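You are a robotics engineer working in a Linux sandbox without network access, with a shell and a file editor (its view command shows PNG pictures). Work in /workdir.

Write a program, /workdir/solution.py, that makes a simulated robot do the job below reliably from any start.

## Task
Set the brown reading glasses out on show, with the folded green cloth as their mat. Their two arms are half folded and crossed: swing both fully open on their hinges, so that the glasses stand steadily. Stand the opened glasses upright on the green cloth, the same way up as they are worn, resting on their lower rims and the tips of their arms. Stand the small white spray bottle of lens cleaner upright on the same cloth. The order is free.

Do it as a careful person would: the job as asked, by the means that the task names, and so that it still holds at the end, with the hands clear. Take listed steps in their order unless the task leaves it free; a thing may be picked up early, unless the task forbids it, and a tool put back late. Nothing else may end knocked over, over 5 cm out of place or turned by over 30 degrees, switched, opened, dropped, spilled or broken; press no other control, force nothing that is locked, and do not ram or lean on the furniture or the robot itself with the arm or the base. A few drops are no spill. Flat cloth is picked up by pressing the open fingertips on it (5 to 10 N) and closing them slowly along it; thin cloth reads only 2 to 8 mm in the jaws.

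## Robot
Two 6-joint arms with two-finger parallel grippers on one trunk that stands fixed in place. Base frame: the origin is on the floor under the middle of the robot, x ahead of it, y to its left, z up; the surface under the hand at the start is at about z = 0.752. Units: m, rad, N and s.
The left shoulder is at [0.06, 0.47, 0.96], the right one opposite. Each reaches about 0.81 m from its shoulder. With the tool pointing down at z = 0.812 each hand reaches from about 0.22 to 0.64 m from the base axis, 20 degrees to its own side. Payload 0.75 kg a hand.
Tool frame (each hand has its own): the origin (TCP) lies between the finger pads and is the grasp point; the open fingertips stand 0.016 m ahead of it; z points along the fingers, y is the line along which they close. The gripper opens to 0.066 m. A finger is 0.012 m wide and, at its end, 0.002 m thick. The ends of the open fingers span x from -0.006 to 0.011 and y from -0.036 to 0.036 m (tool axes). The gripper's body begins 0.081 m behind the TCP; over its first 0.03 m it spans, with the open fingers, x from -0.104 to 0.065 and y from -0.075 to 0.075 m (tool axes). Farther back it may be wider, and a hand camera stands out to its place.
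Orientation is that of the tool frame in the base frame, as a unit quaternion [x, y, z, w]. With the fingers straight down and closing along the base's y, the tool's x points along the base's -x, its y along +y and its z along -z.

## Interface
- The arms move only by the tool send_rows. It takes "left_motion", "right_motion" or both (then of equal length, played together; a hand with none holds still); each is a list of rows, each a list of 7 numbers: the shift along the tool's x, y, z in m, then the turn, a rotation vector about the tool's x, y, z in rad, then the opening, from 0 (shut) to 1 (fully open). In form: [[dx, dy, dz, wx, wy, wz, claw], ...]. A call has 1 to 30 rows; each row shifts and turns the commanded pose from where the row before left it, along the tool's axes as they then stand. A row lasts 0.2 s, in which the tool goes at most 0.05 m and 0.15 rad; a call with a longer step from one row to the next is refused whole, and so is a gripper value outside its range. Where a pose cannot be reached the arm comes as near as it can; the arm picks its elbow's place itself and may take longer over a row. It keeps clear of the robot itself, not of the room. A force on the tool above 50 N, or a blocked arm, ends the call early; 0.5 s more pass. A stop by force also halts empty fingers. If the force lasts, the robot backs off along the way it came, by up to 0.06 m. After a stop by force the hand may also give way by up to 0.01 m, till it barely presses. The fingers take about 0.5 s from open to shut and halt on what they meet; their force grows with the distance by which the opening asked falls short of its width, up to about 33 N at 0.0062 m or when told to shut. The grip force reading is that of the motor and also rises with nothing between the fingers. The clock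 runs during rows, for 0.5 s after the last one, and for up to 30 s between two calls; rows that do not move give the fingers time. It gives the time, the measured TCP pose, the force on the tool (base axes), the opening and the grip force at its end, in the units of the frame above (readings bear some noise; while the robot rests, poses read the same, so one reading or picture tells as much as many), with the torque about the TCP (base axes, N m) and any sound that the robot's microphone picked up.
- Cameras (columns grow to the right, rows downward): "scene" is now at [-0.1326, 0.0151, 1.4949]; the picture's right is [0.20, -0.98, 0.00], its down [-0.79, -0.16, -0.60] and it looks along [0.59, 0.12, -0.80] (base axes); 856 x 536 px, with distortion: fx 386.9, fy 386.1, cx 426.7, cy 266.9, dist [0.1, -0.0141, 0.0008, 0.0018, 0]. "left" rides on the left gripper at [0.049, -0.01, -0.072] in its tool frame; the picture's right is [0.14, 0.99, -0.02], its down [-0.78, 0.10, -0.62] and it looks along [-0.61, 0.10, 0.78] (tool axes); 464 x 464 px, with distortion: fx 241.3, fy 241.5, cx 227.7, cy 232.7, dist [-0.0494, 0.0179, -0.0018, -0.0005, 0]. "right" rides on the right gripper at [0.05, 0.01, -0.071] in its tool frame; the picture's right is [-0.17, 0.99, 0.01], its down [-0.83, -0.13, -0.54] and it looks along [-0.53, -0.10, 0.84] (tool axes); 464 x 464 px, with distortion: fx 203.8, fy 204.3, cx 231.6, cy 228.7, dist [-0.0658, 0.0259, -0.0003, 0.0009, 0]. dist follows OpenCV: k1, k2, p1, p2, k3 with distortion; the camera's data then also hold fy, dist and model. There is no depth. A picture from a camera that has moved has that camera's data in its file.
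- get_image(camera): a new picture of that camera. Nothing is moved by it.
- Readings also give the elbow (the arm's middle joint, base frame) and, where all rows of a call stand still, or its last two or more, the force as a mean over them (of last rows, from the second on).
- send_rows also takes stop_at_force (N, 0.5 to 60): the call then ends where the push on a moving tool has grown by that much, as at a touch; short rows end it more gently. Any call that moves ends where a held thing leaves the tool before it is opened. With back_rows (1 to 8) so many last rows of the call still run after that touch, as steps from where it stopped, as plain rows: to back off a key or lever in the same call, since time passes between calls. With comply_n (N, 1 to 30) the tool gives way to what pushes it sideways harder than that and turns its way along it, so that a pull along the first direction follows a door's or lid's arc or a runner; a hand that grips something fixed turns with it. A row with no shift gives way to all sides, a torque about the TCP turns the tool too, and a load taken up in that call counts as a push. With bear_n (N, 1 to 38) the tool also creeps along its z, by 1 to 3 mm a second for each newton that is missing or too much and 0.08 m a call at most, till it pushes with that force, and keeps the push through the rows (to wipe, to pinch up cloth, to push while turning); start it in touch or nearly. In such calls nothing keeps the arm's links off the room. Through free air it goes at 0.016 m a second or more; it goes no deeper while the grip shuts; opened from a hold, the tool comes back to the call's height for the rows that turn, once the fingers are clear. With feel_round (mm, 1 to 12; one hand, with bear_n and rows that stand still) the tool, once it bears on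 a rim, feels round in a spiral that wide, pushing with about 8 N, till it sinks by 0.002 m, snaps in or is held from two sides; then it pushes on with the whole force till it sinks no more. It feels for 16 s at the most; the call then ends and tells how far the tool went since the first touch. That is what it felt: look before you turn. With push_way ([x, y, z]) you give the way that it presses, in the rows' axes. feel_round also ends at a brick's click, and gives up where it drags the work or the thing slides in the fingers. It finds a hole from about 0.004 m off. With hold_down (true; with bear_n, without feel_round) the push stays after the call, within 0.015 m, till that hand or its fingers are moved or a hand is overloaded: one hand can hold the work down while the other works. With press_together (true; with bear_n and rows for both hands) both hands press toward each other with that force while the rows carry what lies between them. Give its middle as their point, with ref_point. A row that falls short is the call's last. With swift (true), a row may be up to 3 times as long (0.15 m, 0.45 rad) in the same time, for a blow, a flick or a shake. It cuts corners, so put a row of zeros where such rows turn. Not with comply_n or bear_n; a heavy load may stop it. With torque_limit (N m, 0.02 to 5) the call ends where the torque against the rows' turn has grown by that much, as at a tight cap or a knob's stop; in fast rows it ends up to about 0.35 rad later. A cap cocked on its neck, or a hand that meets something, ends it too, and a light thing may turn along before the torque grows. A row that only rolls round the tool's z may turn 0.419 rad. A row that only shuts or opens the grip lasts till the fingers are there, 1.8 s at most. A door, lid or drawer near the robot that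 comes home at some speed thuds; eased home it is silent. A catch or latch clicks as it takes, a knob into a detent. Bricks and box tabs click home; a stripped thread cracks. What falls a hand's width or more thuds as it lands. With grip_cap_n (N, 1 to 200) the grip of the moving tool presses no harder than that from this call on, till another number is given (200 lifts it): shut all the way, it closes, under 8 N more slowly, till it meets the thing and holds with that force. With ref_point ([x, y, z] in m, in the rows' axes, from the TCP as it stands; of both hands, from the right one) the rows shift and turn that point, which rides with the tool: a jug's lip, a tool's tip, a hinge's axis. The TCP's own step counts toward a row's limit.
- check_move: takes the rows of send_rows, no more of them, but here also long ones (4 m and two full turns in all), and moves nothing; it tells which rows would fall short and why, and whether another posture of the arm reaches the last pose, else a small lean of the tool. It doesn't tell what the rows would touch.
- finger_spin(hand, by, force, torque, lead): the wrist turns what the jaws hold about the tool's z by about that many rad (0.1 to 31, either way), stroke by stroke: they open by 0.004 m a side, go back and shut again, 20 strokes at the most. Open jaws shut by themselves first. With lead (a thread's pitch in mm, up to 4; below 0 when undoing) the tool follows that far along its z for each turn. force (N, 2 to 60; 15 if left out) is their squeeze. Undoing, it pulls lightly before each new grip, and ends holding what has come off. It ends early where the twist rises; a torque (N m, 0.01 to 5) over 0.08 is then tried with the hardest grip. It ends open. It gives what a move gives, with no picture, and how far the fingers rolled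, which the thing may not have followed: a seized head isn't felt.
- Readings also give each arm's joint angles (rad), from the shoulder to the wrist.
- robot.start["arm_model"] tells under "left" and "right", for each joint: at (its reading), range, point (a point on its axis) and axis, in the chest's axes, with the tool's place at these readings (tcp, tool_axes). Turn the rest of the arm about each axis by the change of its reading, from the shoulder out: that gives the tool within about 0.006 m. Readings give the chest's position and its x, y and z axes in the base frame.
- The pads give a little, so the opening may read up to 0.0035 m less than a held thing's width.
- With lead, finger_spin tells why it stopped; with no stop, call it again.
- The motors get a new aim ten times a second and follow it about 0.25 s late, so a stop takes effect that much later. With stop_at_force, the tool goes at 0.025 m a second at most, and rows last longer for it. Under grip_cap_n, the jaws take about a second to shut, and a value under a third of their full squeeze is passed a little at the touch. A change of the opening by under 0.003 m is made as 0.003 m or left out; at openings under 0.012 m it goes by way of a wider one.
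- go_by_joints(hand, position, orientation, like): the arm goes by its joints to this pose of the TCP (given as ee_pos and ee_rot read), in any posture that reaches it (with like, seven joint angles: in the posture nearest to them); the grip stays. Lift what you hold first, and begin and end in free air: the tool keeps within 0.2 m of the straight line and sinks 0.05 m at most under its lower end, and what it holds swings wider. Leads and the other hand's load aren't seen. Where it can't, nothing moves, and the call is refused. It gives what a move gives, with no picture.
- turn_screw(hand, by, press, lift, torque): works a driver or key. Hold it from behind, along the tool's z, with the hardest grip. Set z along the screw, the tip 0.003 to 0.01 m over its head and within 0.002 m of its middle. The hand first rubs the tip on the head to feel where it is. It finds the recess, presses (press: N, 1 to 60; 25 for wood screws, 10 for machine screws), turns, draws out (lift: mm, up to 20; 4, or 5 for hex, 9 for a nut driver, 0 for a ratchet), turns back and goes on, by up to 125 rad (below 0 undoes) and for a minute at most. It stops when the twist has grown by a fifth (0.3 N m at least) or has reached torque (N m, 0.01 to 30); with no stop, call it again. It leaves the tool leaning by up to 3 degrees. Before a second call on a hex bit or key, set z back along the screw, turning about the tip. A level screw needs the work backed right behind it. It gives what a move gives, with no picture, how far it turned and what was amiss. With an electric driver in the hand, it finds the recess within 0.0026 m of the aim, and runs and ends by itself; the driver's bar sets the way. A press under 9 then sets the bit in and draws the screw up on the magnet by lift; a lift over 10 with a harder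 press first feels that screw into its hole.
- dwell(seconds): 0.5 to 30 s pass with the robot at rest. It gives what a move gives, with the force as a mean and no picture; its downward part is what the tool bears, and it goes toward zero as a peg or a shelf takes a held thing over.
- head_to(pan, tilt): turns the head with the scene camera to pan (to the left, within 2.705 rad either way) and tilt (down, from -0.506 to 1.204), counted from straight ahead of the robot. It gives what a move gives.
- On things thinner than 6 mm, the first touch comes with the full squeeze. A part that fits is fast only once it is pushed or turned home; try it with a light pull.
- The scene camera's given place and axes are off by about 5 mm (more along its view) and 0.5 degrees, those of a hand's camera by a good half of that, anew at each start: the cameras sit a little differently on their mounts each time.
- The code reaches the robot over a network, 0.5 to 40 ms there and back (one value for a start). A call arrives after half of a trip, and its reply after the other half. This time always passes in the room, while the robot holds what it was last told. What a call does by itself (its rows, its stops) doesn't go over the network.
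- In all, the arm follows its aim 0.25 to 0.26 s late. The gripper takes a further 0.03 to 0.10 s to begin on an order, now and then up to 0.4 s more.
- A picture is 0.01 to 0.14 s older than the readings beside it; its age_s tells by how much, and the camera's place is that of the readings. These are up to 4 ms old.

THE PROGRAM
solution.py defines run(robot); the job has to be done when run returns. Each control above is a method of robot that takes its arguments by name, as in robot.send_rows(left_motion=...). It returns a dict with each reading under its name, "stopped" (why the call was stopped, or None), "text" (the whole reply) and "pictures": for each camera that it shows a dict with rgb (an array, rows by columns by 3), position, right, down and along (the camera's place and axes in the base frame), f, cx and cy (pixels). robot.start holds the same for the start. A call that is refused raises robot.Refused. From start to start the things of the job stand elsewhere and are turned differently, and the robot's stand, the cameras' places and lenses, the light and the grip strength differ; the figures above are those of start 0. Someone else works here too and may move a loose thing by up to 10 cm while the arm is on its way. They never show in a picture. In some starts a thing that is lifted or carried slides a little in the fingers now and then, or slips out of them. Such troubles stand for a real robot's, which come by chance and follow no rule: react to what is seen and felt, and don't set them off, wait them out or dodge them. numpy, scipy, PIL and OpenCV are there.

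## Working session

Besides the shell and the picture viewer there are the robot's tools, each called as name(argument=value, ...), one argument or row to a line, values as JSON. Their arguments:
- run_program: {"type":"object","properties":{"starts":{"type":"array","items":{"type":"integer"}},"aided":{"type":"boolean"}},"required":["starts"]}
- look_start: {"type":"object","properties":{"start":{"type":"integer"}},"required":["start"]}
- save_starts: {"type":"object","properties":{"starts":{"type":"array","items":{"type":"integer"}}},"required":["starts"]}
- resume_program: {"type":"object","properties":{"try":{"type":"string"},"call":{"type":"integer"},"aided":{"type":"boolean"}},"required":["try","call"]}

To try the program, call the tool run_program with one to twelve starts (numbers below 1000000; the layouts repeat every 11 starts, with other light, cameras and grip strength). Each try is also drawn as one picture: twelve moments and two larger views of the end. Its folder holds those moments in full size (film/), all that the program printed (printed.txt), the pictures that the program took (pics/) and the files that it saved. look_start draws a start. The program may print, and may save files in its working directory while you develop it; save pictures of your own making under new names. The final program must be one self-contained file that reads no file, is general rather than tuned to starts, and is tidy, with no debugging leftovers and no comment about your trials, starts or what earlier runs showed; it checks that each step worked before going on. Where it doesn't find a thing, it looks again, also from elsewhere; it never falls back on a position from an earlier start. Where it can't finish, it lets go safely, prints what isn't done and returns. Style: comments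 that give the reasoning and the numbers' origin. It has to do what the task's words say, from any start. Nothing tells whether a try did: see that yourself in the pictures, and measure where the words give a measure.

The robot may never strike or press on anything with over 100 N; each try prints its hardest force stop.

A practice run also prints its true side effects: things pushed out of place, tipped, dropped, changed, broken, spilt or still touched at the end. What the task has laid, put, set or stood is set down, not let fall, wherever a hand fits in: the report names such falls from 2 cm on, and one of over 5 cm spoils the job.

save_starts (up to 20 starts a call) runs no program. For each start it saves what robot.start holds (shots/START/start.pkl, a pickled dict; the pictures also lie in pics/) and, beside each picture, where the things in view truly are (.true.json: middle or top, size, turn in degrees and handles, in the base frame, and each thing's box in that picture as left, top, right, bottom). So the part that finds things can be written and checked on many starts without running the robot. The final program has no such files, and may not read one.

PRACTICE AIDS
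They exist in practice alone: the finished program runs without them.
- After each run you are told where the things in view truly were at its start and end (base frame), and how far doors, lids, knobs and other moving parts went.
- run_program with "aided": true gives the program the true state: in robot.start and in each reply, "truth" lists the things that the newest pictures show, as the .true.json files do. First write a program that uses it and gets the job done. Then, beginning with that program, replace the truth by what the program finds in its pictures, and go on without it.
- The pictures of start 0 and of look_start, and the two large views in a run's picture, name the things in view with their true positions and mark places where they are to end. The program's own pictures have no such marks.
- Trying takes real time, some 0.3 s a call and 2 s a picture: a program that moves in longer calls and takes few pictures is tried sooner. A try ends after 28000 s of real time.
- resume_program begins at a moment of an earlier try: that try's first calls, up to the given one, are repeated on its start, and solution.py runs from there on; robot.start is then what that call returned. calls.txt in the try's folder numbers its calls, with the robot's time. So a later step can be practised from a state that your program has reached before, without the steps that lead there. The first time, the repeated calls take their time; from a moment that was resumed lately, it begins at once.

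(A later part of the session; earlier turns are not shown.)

```bash
cd /workdir && cat dev/p5_plan.py; cat dev/tail.py; cat dev/ed.py
```

```text
# ---------------------------------------------------------------- planning
# Choices are weighed by costs: 0 is ideal, 1 is a real drawback, infinite is ruled out.

CARRY_HEIGHT = 0.035  # of a thing's foot over the desk: over the cloth, with room for the arms' errors
OVER_GLASSES = 0.072  # the same, to pass over the glasses on the cloth
# The cloth's loose layers give way under one side of the bottle and tip it. Pressed in with some 10 N,
# which takes a command this far down, they pack into a firm bed.
PRESS_DEPTH = {GLASSES: 0.0, BOTTLE: 0.0125}
BED_DEPTH = 0.004  # below the cloth's top: where the bottle neither drops nor springs up as it is let go
REGRASP = 2.5  # the cost of having to set a thing down and take it anew
HELD_GAP = {GLASSES: 0.004, BOTTLE: 2 * BOTTLE.RADIUS}
OPEN_GAP = {GLASSES: 0.026, BOTTLE: 0.058}


def in_order(costs):
    """Indices of the finite costs, the least first."""
    costs = np.asarray(costs)
    return [i for i in np.argsort(costs) if np.isfinite(costs[i])]


def penalty(room, wanted, least=0.0):
    """0 where there is the wanted room, rising to 1 at the least that will do, infinite below that."""
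    return np.where(room < least, np.inf, np.clip((wanted - room) / (wanted - least), 0, None) ** 2)


def level_poses(x, y, z, yaw):
    poses = np.tile(np.eye(4), (len(yaw), 1, 1))
    poses[:, 0, 3], poses[:, 1, 3], poses[:, 2, 3] = x, y, z
    poses[:, :3, :3] = Rotation.from_rotvec(np.outer(yaw, UP)).as_matrix()
    return poses


def attitude(hold):
    """How a thing is carried and set down: upright, unless that would lay the hand on the desk; then on its side."""
    return np.eye(4) if -hold[2, 2] > np.cos(80 * DEG) else pose_of(UP * BOTTLE.RADIUS, rot_x(np.pi / 2))


def block_gap(balls, *outside):
    """The least distance of balls from a block, given how far their centres lie outside each of its faces."""
    outside = np.array(outside)
    return (np.linalg.norm(np.maximum(outside, 0), axis=0) + np.minimum(outside.max(axis=0), 0)
            - balls[..., 3]).min(axis=-1)


class Chart:
    """The cheapest ways on which a hand can carry a thing level, over a grid of places and yaws.

    `poses` begins with the goals that were asked for and ends with the start."""
    STEP, TURN = 0.03, 15 * DEG

    def __init__(self, planner, shape, hand, hold, start, goals=(), height=CARRY_HEIGHT):
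        self.hand, self.hold = hand, hold
        self.strain_at = lambda poses: planner.strain(shape, hand, hold, poses)
        x, y, yaw = grid_of(np.arange(0.21, 0.8, self.STEP), np.arange(-0.72, 0.73, self.STEP),
                            np.arange(0, 2 * np.pi - 0.01, self.TURN)).T
        grid = level_poses(x, y, planner.desk + height, yaw) @ attitude(hold)
        self.poses = np.array([*goals, *grid[planner.arms.room(hand, grid @ hold) > 0], start])
        self.strain = self.strain_at(self.poses)
        self.strain[-1] = min(self.strain[-1], 2)
        # In these measures, neighbours on the grid lie 1 apart.
        spots = np.column_stack([self.poses[:, :2, 3] / self.STEP, self.poses[:, :2, 0] / self.TURN])
        a, b = cKDTree(spots).query_pairs(1.75, output_type="ndarray").T
        joints = joints_for(hand, self.poses @ hold)
        swing = abs(joints[a] - joints[b]).max(axis=1)
        effort = 0.02 * (np.linalg.norm(spots[a] - spots[b], axis=1) + swing) * (1 + 2 * (self.strain[a] + self.strain[b]))
        good = np.isfinite(effort) & (swing < 0.7)  # more than that is a flip of the wrist
        graph = csr_matrix((effort[good] + 1e-9, (a[good], b[good])), shape=(len(spots),) * 2)
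        way, self.before = dijkstra(graph, directed=False, indices=len(spots) - 1, return_predecessors=True)
        self.costs = way + self.strain

    def way_to(self, index):
        """Tool poses from the start to this one of the poses, with corners cut where that does no harm."""
        nodes = [index]
        while self.before[nodes[0]] >= 0:
            nodes.insert(0, self.before[nodes[0]])
        way = [self.poses[-1]]
        while len(nodes) > 1:
            for ahead in range(len(nodes) - 1, 0, -1):
                leg = np.array(line(self.poses[nodes[0]], self.poses[nodes[ahead]], 0.018, 0.09))
                swing = abs(np.diff(joints_for(self.hand, [way[-1], *leg] @ self.hold), axis=0)).max()
                if swing < 0.3 and self.strain_at(leg).max() < self.strain[nodes[:ahead + 1]].max() + 0.05:
                    break
            way, nodes = [*way, *leg], nodes[ahead:]
        return way @ self.hold


class Planner:
    """Chooses poses and ways from what is believed; it moves nothing."""

    def __init__(self, arms):
        self.arms, self.belief = arms, arms.belief
        self.found_at = {}  # where glasses and bottle stood first: the desk is free round these places

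    @property
    def desk(self):
        return self.belief["desk"][0]

    def pose(self, shape):
        return self.belief.pose(shape.name, self.arms)

    def size(self, shape):
        return self.belief[shape.name][6]

    def hold_of(self, shape, hand):
        """The tool's pose in the axes of the thing it holds."""
        return inverse(self.pose(shape)) @ self.arms.true_tool(hand)

    # ------------------------------------------------------------ keeping clear

    def thing_balls(self, but=None):
        return np.vstack([np.zeros((0, 4))] + [moved_balls(self.pose(s), s.balls(self.belief[s.name]))
                                               for s in (GLASSES, BOTTLE) if s is not but and s.name in self.belief])

    def arm_wire(self, part):
        """Points (as balls) along an arm of the glasses as it is folded now, in the glasses' axes."""
        state, lengths = self.belief["glasses"], np.linspace(0, 1, 20)
        wire = GLASSES.bent(state[None], GLASSES.arm_points(part, lengths), np.full(len(lengths), part))[0]
        return np.column_stack([wire * state[6], 0 * lengths])

    def arm_now(self, hand):
        return arm_balls(hand, self.arms.true_tool(hand), self.arms.gaps[hand])

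    def clearance(self, balls, obstacles):
        """The least distance of an arm's balls from the robot's plate, the desk and other balls."""
        x, _, z, radius = np.moveaxis(balls, -1, 0)
        desk = (z - radius - self.desk - 0.005)[..., FINGER_BALLS:].min(axis=-1)
        return np.min([block_gap(balls, x - PLATFORM_EDGE, z - PLATFORM_TOP), desk, ball_gap(balls, obstacles)], axis=0)

    def crowding(self, balls):
        """The cost of nearing the crowded part of the desk.

        Behind the things and off to their sides stand cases and gadgets up to 0.1 high,
        and a shelf overhangs from 0.22 up."""
        x, y, z, _ = np.moveaxis(balls, -1, 0)
        places = np.array(list(self.found_at.values()) or [[0.5, 0.0]])
        far, middle = places.mean(axis=0)
        aside = np.ptp(places[:, 1]) / 2 + 0.19 - abs(y - middle)
        gap = np.min([block_gap(balls, far + 0.1 - x, z - self.desk - 0.09),
                      block_gap(balls, far - 0.13 - x, aside, z - self.desk - 0.1),
                      block_gap(balls, far + 0.06 - x, self.desk + 0.22 - z)], axis=0)
        return (np.clip(0.025 - gap, 0, None) / 0.025) ** 2

    def hazard(self, hand, poses, gap, obstacles, wanted=0.03, least=0.005):
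        balls = arm_balls(hand, poses, gap)
        return (penalty(self.arms.room(hand, poses), 0.12) + penalty(self.clearance(balls, obstacles), wanted, least)
                + self.crowding(balls))

    def strain(self, shape, hand, hold, poses):
        """What speaks against holding a thing at these poses."""
        obstacles, balls = self.thing_balls(but=shape), moved_balls(poses, shape.balls(self.belief[shape.name]))
        plate = block_gap(balls, balls[..., 0] - PLATFORM_EDGE, PLATFORM_UNDERSIDE - balls[..., 2]) + 0.005
        return (self.hazard(hand, poses @ hold, HELD_GAP[shape] + 0.02, obstacles) + self.crowding(balls)
                + penalty(np.minimum(ball_gap(balls, obstacles), plate), 0.035, 0.008))

    def swing(self, hand, pose, gap):
        """Joint angles that take an empty hand to a pose, arching as high as it takes to stay clear."""
        start, end = self.arms.true_joints(hand), joints_for(hand, pose)
        obstacles = np.vstack([self.thing_balls(), self.arm_now(OTHER[hand])])
        ways = []
        for first, last, aside in itertools.product((0, 0.12, 0.25, 0.45), (0, 0.12, 0.25, 0.45), (0, 0.3)):
            inward = aside * JOINT_SIGNS[hand][0]  # away from the shelf
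            corners = [start, start + [inward, -first, 0, 0, 0, 0], end + [inward, -last, 0, 0, 0, 0], end]
            corners[1:3] = np.clip(corners[1:3], np.minimum(JOINT_LOW, start), np.maximum(JOINT_HIGH, start))
            path = np.vstack([np.linspace(a, b, int(np.linalg.norm((b - a) * [1.8, 1.8, 1.3, 1, 1, 1]) / 0.13) + 2)[1:]
                              for a, b in zip(corners, corners[1:])])
            balls = arm_balls(hand, [tool_at(hand, q) for q in path], gap)
            risk = (np.clip(0.05 - self.clearance(balls, obstacles), 0, None) / 0.02) ** 2 + self.crowding(balls)
            ways.append((risk.max() + 0.1 * risk.sum() + 0.3 * (first + last + 2 * aside), path))
        return min(ways, key=lambda way: way[0])[1]

    def poor_view(self, shape, hand, eyes):
        """What speaks against measuring a thing from these poses of a hand's camera."""
        state, pose = self.belief[shape.name], self.pose(shape)
        points, _, parts = (a[::4] for a in shape.outline(np.array([1.0, 0, 1])))
        points = apply(pose, shape.bent(state[None], points, parts)[0] * state[6])
        rays = points - eyes[:, None, :3, 3]
        balls = np.vstack([self.arm_now(OTHER[hand]), self.thing_balls(but=GLASSES if shape is CLOTH else shape)])
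        centres = balls[:, :3] - eyes[:, None, :3, 3]
        along = np.clip(unit(rays) @ centres.transpose(0, 2, 1), 0, np.linalg.norm(rays, axis=2, keepdims=True) - 0.02)
        aside = np.linalg.norm(unit(rays)[:, :, None] * along[..., None] - centres[:, None], axis=-1)
        hidden = (aside < balls[:, 3]).any(axis=2) | ~self.arms.cameras[hand].shows(rays @ eyes[:, :3, :3])
        costs = 3 * hidden.mean(axis=1) + 3 * np.max([hidden[:, parts == part].mean(axis=1) for part in set(parts)], axis=0)
        if shape is GLASSES:  # with the front seen edge on, upper and lower rims get mixed up
            costs += 3 * np.clip(0.35 - abs(unit(rays[:, parts == 0].mean(axis=1)) @ pose[:3, 1]), 0, None)
        return costs

    def viewpoint(self, hand, target, distance, slope, shape=None, prefer=None, shun=()):
        """Cost and pose of a hand for a look at a point: near the pose `prefer`, away from the places `shun`."""
        way, mount = heading(target - SHOULDER[hand]), self.arms.cameras[hand].mount
        grid = grid_of((-0.8, -0.4, 0, 0.4, 0.8), np.arange(0.1, 1.2, 0.2), np.arange(-2.5, 2.6, 0.5), (1, 1.25, 1.6, 2))
        poses = np.array([pose_of(target, leaning(way + turn, lean, roll))
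                          @ pose_of(-mount[:3, 3] - self.arms.sights[hand] * distance * farther)
                          for turn, lean, roll, farther in grid])
        prefer = self.arms.true_tool(hand) if prefer is None else prefer
        eyes = (poses @ mount)[:, :3, 3]
        hazard = self.hazard(hand, poses, FULL_GAP, np.vstack([self.thing_balls(), self.arm_now(OTHER[hand])]), 0.06, 0.025)
        costs = (np.where(hazard < 4, 2 * hazard, np.inf)
                 + np.clip(self.desk + 0.14 - poses[:, 2, 3], 0, None) / 0.02  # over a bottle, wherever it stands
                 + (self.poor_view(shape, hand, poses @ mount) if shape else 0)
                 + 3 * (grid[:, 3] - 1) + 4 * abs(unit(eyes - target)[:, 2] - np.sin(slope))
                 + 0.3 * abs(joints_for(hand, poses) - joints_for(hand, prefer)).sum(axis=1))
        for place in shun:
            costs += np.clip(0.12 - np.linalg.norm(eyes - place, axis=1), 0, None) / 0.02
        return costs.min(), poses[costs.argmin()]

    # ------------------------------------------------------------ places

    def on_cloth(self, points):
        """How far points lie inside the edge of the cloth's top layer."""
        corners = CLOTH.TOP_LAYER * self.size(CLOTH)
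        inward = unit(np.roll(corners, -1, axis=0) - corners)[:, ::-1] * [1, -1]
        return (apply(inverse(self.pose(CLOTH)), points)[..., :2] @ inward.T - (corners * inward).sum(axis=1)).min(axis=-1)

    def margin(self, shape, poses):
        """How far all that a thing stands on lies inside the cloth's edge."""
        feet = moved_balls(poses, shape.FEET * self.size(shape))
        return (self.on_cloth(feet[..., :3]) - feet[..., 3]).min(axis=-1)

    def goals(self, shape):
        """Poses at which the thing could stand on the cloth, and their costs."""
        cloth = self.pose(CLOTH)
        x, y, z = cloth[:3, 3] + UP * CLOTH.TOP * self.size(CLOTH)
        yaws = heading(cloth[:3, 0]) + np.arange(0, 360, 5) * DEG
        if shape is GLASSES:
            # Opened, they are nearly as long as the cloth, so each yaw has one best place.
            dx, dy = grid_of(*[np.linspace(-0.021, 0.021, 29)] * 2).T
            poses = np.array([level_poses(x + dx, y + dy, z, np.full(len(dx), yaw)) for yaw in yaws])
            poses = poses @ pose_of(-GLASSES.FEET[:, :3].mean(axis=0) * self.size(shape))
            margins = self.margin(shape, poses)
            return poses[np.arange(len(yaws)), margins.argmax(axis=1)], (margins.max() - margins.max(axis=1)) / 0.002
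        # The layers lie flattest in the middle, which the glasses leave free.
        dx, dy, yaws = grid_of(*[np.linspace(-0.02, 0.02, 5)] * 2, yaws[::3]).T
        poses = level_poses(x + dx, y + dy, z - BED_DEPTH, yaws)
        apart = ball_gap(moved_balls(poses, shape.balls(self.belief[shape.name])), self.thing_balls(but=shape))
        return poses, penalty(apart, 0.035, 0.012) + (np.hypot(dx, dy) / 0.018) ** 2

    def landing(self, shape, hand, tools):
        """What speaks against setting a thing down with the hand at these poses, and backing out."""
        obstacles = self.thing_balls(but=shape)
        return np.maximum(self.hazard(hand, tools, OPEN_GAP[shape], obstacles, least=0.008),
                          np.minimum(self.hazard(hand, backed(tools, 0.06), OPEN_GAP[shape], obstacles), 2))

    def to_cloth(self, shape, hand, hold, start):
        """Cost, chart and goal's index for taking a held thing to above its place on the cloth."""
        goals, costs = self.goals(shape)
        costs = (np.where(costs < REGRASP, costs, np.inf)
                 + self.landing(shape, hand, shifted(goals, -UP * PRESS_DEPTH[shape]) @ hold))
        plans = []
        for height in (CARRY_HEIGHT, OVER_GLASSES) if shape is BOTTLE else (CARRY_HEIGHT,):
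            chart = Chart(self, shape, hand, hold, start, shifted(goals, UP * (height - CLOTH.TOP)), height)
            total = costs + chart.costs[:len(goals)] + (height - CARRY_HEIGHT) / 0.05
            plans.append((total.min(), chart, total.argmin()))
< truncated lines 255-280 >
...                for a in across])
                room = ball_gap(hand_balls(holds, OPEN_GAP[shape]), arms)
                yield holds, (((abs(along) - 38 * to_open) / 38) ** 2 + abs(across / 10) ** 1.5
                              + np.minimum(penalty(room, 0.018, 0.012), 10)
                              + max(along * np.cos(roll) / 55, 0) ** 2)  # on the underside the camera nears the hinge
            return
        # Round the upper body, with the jaws level.
        up = self.pose(shape)[2, :3]
        if up[2] > 0.7:
            turns, rolls, costs = np.arange(0, 360, 15), [0], {15: 0.25, 30: 0, 45: 0.25, 60: 1}
        else:  # A bottle that lies is taken from above. From the foot's side it can only be laid down in a better place.
            turns, rolls = np.arange(-20, 21, 10), [0, np.pi]
            costs = {50: 0.5, 60: 1, 68: 3, 90: 3, 105: 3, 120: 3.5}
        for lean, roll in itertools.product(costs, rolls):
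            holds = np.array([pose_of(BOTTLE.GRASP * size + 0.004 * up, leaning(way, lean * DEG, roll))
                              for way in heading(-up) + turns * DEG])
            yield holds, costs[lean] + (holds[:, :3, 1] @ up / 0.3) ** 2

    def levelled(self, pose, hold, height):
        """The pose of a grasped thing once it is turned about the fingers to how it is carried, at this height."""
        tool, rest = pose @ hold, attitude(hold)
        top = pose[:3, :3] @ rest[2, :3]
        turn = rot_of(unit(np.cross(top, UP)) * np.arccos(np.clip(top[2], -1, 1)))
        pose = pose_of(tool[:3, 3], turn @ tool[:3, :3]) @ inverse(hold)
        return shifted(pose, UP * (self.desk + height + rest[2, 3] - pose[2, 3]))

    def lift(self, shape, hand, hold):
        """Cost and tool poses of raising a thing to how it is carried.

        To be within the arm's range, a far one may have to be drawn nearer, and one that lies swung round."""
        pose = self.pose(shape)
        rise, height, turns = (0.02, CARRY_HEIGHT, [0]) if pose[2, 2] > 0.7 else (0.08, OVER_GLASSES, range(-150, 151, 30))
        raised, upright = shifted(pose @ hold, UP * rise), self.levelled(pose, hold, height)
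        inward, choices = unit(SHOULDER[hand] - pose[:3, 3]) * [1, 1, 0], []
        for pull, turn in grid_of((0, 0.03, 0.06, 0.12, 0.18), turns):
            way = line(raised, shifted(upright, inward * pull) @ pose_of(rot=rot_z(turn * DEG)) @ hold)
            strain = self.strain(shape, hand, hold, way @ inverse(hold)).max()
            choices.append((strain + 0.01 * len(way) + 3 * pull, line(pose @ hold, raised) + way))
        return min(choices, key=lambda choice: choice[0])

    def choose_grasp(self, shape, part=None):
        """The hand and hold that serve best for all that follows; `part` is an arm to be opened first."""
        pose, obstacles = self.pose(shape), self.thing_balls(but=shape)
        choices = []
        for hand in HANDS:
            for holds, costs in self.grasps(shape, part is not None):
                costs = costs + np.max([self.hazard(hand, poses, OPEN_GAP[shape], obstacles) for poses in (
                    pose @ holds, backed(pose @ holds, 0.07), shifted(pose @ holds, UP * CARRY_HEIGHT))], axis=0)
                choices.append((costs.min(), hand, holds[costs.argmin()]))
        best, least = None, np.inf
        for cost, hand, hold in sorted(choices, key=lambda choice: choice[0])[:10]:
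            if cost < least:
                strain, way = self.lift(shape, hand, hold)
                cost, start = cost + min(strain, 10) / 2, way[-1] @ inverse(hold)
            if cost < least:
                cost += min(self.to_cloth(shape, hand, hold, start)[0], REGRASP / 2 if part else REGRASP)
            if cost < least and part:
                cost += min(self.to_push(part, hand, hold, start)[0], 3 * REGRASP)
            if cost < least:
                best, least = (hand, hold), cost
        if best is None:
            raise Setback(f"no hand reaches the {shape.name}")
        return best

    # ------------------------------------------------------------ opening an arm of the glasses

    def push_path(self, part, axes, length, beyond):
        """Poses, in the glasses' axes, of shut fingers that open an arm by pushing at this length from its hinge.

        They are: above the arms, down inside this one, five round the hinge to the stop and
        `beyond` (m) farther, off the arm again, and above. `axes` may hold many tool orientations."""
        state, side = self.belief["glasses"], GLASSES.SIDES[part]
        size, fold = state[6], max(state[SIZE + part], 0)
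        hinge = (GLASSES.HINGE * [side, 1, 1] - UP * np.interp(length, *GLASSES.ARM[:, ::2].T)) * size
        # Where the fingers' four outer edges cross the level of the TCP, which is that of the arm.
        corners = np.vstack([c[1::2] for c in finger_corners(0.0)]) @ np.swapaxes(axes, -1, -2)
        tips, roots = corners[..., [0, 1, 4, 5], :], corners[..., [2, 3, 6, 7], :]
        section = tips + (roots - tips) * np.clip(tips[..., 2:] / (tips - roots)[..., 2:], 0, 1)

        def inside(angle, distance):
            outward, along = rot_z(side * angle)[:, 0] * side, rot_z(side * angle)[:, 1]
            poses = np.tile(np.eye(4), axes.shape[:-2] + (1, 1))
            poses[..., :3, :3] = axes
            poses[..., :3, 3] = (hinge + along * length * size
                                 - outward * ((section @ outward).max(axis=-1, keepdims=True) + distance))
            return poses

        arc = [inside(fold * (1 - t), -beyond * t) for t in np.linspace(0, 1, 5)]
        poses = [inside(fold, 0.007), *arc, inside(0, 0.012)]
        return np.stack([backed(poses[0], 0.055), *poses, backed(poses[-1], 0.055)], axis=-3)

    def pushes(self, part, hold):
        """The pushes that keep best clear of the holding hand and the other arm: key poses, lengths and costs."""
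        axes = np.array([leaning(*angles) for angles in grid_of(range(-195, 16, 15), (30, 38, 45, 52), range(0, 360, 15)) * DEG])
        lengths = np.array([0.5, 0.57, 0.65, 0.74])  # beyond these the arm curves down
        paths = np.concatenate([self.push_path(part, axes, length, 0.004)[:, [0, 1, 4, 6, 8]] for length in lengths])
        lengths, balls = np.repeat(lengths, len(axes)), hand_balls(paths[:, 1:4], 0.0)
        costs = (3 * penalty(ball_gap(balls, hand_balls(hold, HELD_GAP[GLASSES])).min(axis=1), 0.035, 0.017)
                 + 2 * penalty(ball_gap(balls[:, :, :FINGER_BALLS], self.arm_wire(3 - part)).min(axis=1), 0.012, 0.001)
                 + 2 * (1 + paths[:, 0, 2, 2]) + lengths.max() - lengths)  # steep fingers and a long lever
        best = in_order(costs)[:120]
        return paths[best], lengths[best], costs[best]

    def to_push(self, part, holder, hold, start):
        """Cost, chart and index of where to hold the glasses, and the other hand's axes and length for the push."""
        pusher, chart = OTHER[holder], Chart(self, GLASSES, holder, hold, start)
        paths, lengths, costs = self.pushes(part, hold)
        best = (np.inf, chart, None, None, None)
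        between_hands = np.where(abs(chart.poses[:, 1, 3]) < 0.2, chart.costs, np.inf)
        for index in in_order(between_hands) if len(paths) else []:
            if chart.costs[index] + costs[0] > best[0]:
                break
            poses = chart.poses[index] @ paths
            totals = chart.costs[index] + costs + penalty(self.arms.room(pusher, poses).min(axis=1), 0.22, 0.05)
            for i in in_order(totals)[:2]:
                if totals[i] < best[0] and np.ptp(joints_for(pusher, poses[i]), axis=0).max() < 1.2:
                    obstacles = np.vstack([self.thing_balls(but=GLASSES),
                                           arm_balls(holder, chart.poses[index] @ hold, HELD_GAP[GLASSES])[-6:]])
                    total = totals[i] + self.hazard(pusher, poses[i], 0.0, obstacles).max()
                    if total < best[0]:
                        best = (total, chart, index, paths[i, 0, :3, :3], lengths[i])
        return best


# ======== development hooks (not part of the final program)
import pickle as _pk, time as _time, traceback as _tb
def _true_state(T,name):
    if name=='glasses':
        l,r=T['reading glasses left temple'],T['reading glasses right temple']
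        a,b=np.array(l['pivot']),np.array(r['pivot']); D=np.linalg.norm(a-b); X=unit(a-b); Z=np.array(l['axis']); Z=unit(Z-X*(Z@X))
        R=np.c_[X,np.cross(Z,X),Z]@rot_x(1.4*DEG)
        return np.r_[pose_state(pose_of((a+b)/2-R@[0,-.3,.231]*D,R),np.zeros(6)),D,l['now']*DEG,r['now']*DEG]
    if name=='bottle':
        b=T['spray bottle']; return np.r_[b['centre'][:2],b['foot_top_z'][0],0,0,b['tilt']*DEG,max(b['size'])/.083]
    c=T['folded cleaning cloth']; k=np.array(c['corners'])[:,:2]; e1=(k[1]-k[0]+k[2]-k[3])/2; e2=(k[2]-k[1]+k[3]-k[0])/2
    if np.linalg.norm(e1)>np.linalg.norm(e2): e1,e2=e2,e1
    s=(np.linalg.norm(e1)+np.linalg.norm(e2))/(.1486+.167)
    return np.r_[k.mean(0),c['centre'][2]-.01*s,heading(e1),0,0,s]
import builtins as _b
_trace=None; _sb=[]
def print(*a,**k):
    global _trace
    if 'file' in k: return _b.print(*a,**k)
    if _trace is None: _trace=open('trace.txt','w')
    _b.print(*a,file=_trace,flush=True); t=str(a[0])
    if '!!' in t: a=(t,str(a[1])[:260])
    if t.startswith('Setb'):
        _sb.append(1)
        if len(_sb)>5: return
    if not t.startswith((' ','#')) or '!!' in t: _b.print(*([f'@{_spy.n}'] if t.startswith('Setb') else []),*a)
def _f(v,n=1): return '['+' '.join(f'{a:.{n}f}' for a in np.ravel(v))+']'
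def _fs(d,n=0):
    d=np.array(d); return _f(np.r_[d[:3]*1e3,wrap(d[3:6])/DEG,d[6]*(1e3 if len(d)>7 else 100),d[7:]/DEG],n)
class _Spy:
    def __init__(s,r): s.r=r; s.start=r.start; s.Refused=r.Refused; s.last=r.start; s.log=[]; s.cmd={}; s.lead=[]; s.truth={}; s.n=0; s.calls=open('moves.txt','w')
    def __getattr__(s,k):
        def call(**kw):
            s.n+=1; rep=getattr(s.r,k)(**kw)
            if k=='get_image':
                s.truth={t['name']:t for t in rep.get('truth') or []}; c=kw['camera']; B=_job.belief
                s.log.append(dict(cam=c,n=s.n,pic=dict(rep['pictures'][c]),truth=s.truth,belief=(B.x.copy(),B.cov.copy(),dict(B.at),dict(B.holder)),read={k:v for k,v in s.last.items() if k not in('pictures','text','truth')}))
            elif 'left_ee_pos' in rep:
                s.last=rep
                extra=[l for l in rep['text'].split('\n') if not l.startswith(('left_','right_','time_s','chest','head','left joints','right joints','stops so far'))]  
                if extra: print(f'#{s.n} !!',extra)
                for h in HANDS:
                    T=lambda r:pose_of(r[h+'_ee_pos'],Rotation.from_quat(r[h+'_ee_rot']).as_matrix()); c=s.cmd.setdefault(h,T(s.start))
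                    for row in kw.get(h+'_motion',[]): c=c@pose_of(row[:3],rot_of(row[3:6]))
                    s.cmd[h]=T(rep) if rep['stopped'] else c
                    if h+'_motion' in kw: s.lead.append((s.n,h,joints_for(h,c),joints_for(h,T(rep))))
                    if h+'_motion' in kw: print(s.n,rep['time_s'],h,len(kw[h+'_motion']),rep[h+'_ee_pos'],rep[h+'_joint angles'],'F',rep[h+'_wrist_force'],'gap',rep[h+'_finger_gap'],rep[h+'_grasp_force'],'other',rep[OTHER[h]+'_finger_gap'],file=s.calls,flush=True)
            return rep
        return call
def _wrap(cls,name,after=None):
    f=getattr(cls,name,None)
    if f is None: return
    def g(self,*a,**k):
        if after is None: print(f"#{_spy.n} t={_spy.last['time_s']:.0f} {name}",*[getattr(x,'name',x) for x in a if isinstance(x,(str,int,np.integer,Shape))])
        r=f(self,*a,**k)
        if after: after(self,a,r)
        return r
    setattr(cls,name,g)
def _acc(B,a,r):
    sh,v=a[0],a[1]; st=np.r_[pose_state(B.pose(sh.name,v),np.zeros(6)),B[sh.name][6:]]; o='      ok '+_fs(st)
    try:
        t=_true_state(_spy.truth,sh.name); d=st-t
        if sh is CLOTH: d[3]=wrap(2*d[3])/2
        if sh is BOTTLE:
            T=_spy.truth; P=state_pose(st); d[3:6]=0; d[:3]=apply(P,UP*.0415*st[6])-T['spray bottle']['centre']; d[5]=t[5]
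            if 'spray cap' in T: d[4]=np.arccos(min(1,P[:3,2]@unit(np.subtract(T['spray cap']['centre'],T['spray bottle']['centre']))))
        o+=' err '+_fs(d,1)+(' fold '+_f(t[7:]/DEG) if sh is GLASSES else '')
    except KeyError: pass
    print(o)
def _mat(B,a,f):
    print(f"   #{_spy.n} {a[1].camera[0]}:{a[0].name} sup {f.support():.2f} seen {f.share_seen():.2f} sur {f.surprise:.1f} L{f.likeness:.2f}",_f([f.support(p) for p in np.unique(f.parts)],2),'gaps',_f([a[1].gaps[h]*1e3 for h in HANDS]))
    _spy.log[-1].setdefault('fits',[]).append((a[0].name,f.state,B.eye(a[1]))); _spy.log[-1].setdefault('before',[]).append((B.x.copy(),B.cov.astype('float64'),dict(B.at),dict(B.holder)))
_wrap(Belief,'accept',_acc); _wrap(Belief,'match',_mat)
_wrap(Lookout,'search',lambda s,a,r: print(f'   #{_spy.n} search',a[0].name,a[1].camera,[f'{f.merit():.2f}/{f.support():.2f}@'+_f(f.state[:2],2)+'L'*int(f.state[5]>1) for f in r[:3]]))
_wrap(Planner,'to_push',lambda s,a,r: print('   push',a[1],f'{r[0]:.2f}',*([] if r[2] is None else [_f(r[1].poses[r[2]][:3,3],2),round(heading(r[1].poses[r[2]][:3,0])/DEG),'z',_f(r[3][:,2],2),'x',_f(r[3][:,0],2),r[4]])))
_wrap(Planner,'to_cloth',lambda s,a,r: print('   cloth',a[1],f'{r[0]:.2f}',_f(a[2][:3,2],2),f'h{r[1].poses[-2][2,3]-s.desk:.3f}'))
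_wrap(Planner,'choose_grasp',lambda s,a,r: print('   grasp',r[0],'z',_f(r[1][:3,2],2),'x',_f(r[1][:3,0],2)))
for _n in ('pick_up','open_arm','stand_on_cloth','put_down','free_hands','set_aside','let_go'): _wrap(Job,_n)
_wrap(Lookout,'find')
def run(robot):
    global _spy,_job
    _spy=_Spy(robot); t=_time.process_time()
    try: _job=Job(_spy); _job.run()
    except Exception: print(_tb.format_exc()[-900:])
    try:
        _spy.get_image(camera='scene'); T=_spy.truth; g,c,b=[_true_state(T,n) for n in ('glasses','cloth','bottle')]
        if np.cos(c[3]-_job.belief['cloth'][3])<0: c[3]+=np.pi
        _job.belief.x[_job.belief.at['cloth']]=c
        print('TRUE feet',_f(_job.planner.on_cloth(apply(state_pose(g),GLASSES.FEET[:,:3]*g[6]))*1e3,0),'z',round((g[2]-c[2])*1e3),'tilt',_f(g[4:6]/DEG,0),'fold',_f(g[7:]/DEG),'bottle tilt',round(b[5]/DEG),'in',round(_job.planner.on_cloth(b[:3])*1e3))
    except Exception: pass
    print('cpu',round(_time.process_time()-t),'desk',round(_job.planner.desk,4),*[_f(_job.belief[h][:6]/DEG) for h in HANDS])
    for e in _spy.log: e['pic']['rgb']=cv2.imencode('.png',e['pic']['rgb'])[1]
    _pk.dump(_spy.lead,open('lead.pkl','wb')); _pk.dump(_spy.log,open('log.pkl','wb'))
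def sub(f,a,b):
    s=open(f).read(); assert s.count(a)==1,(f,a,s.count(a)); open(f,'w').write(s.replace(a,b))
def between(f,a,b,new):
    s=open(f).read(); i=s.index(a); j=s.index(b,i); open(f,'w').write(s[:i]+new+s[j:])
KIN,BODY,SEE,ARMS,PLAN,JOB,TAIL=['dev/'+n+'.py' for n in 'p1_kin p2_body p3_see p4_arms p5_plan p6_job tail'.split()]
```

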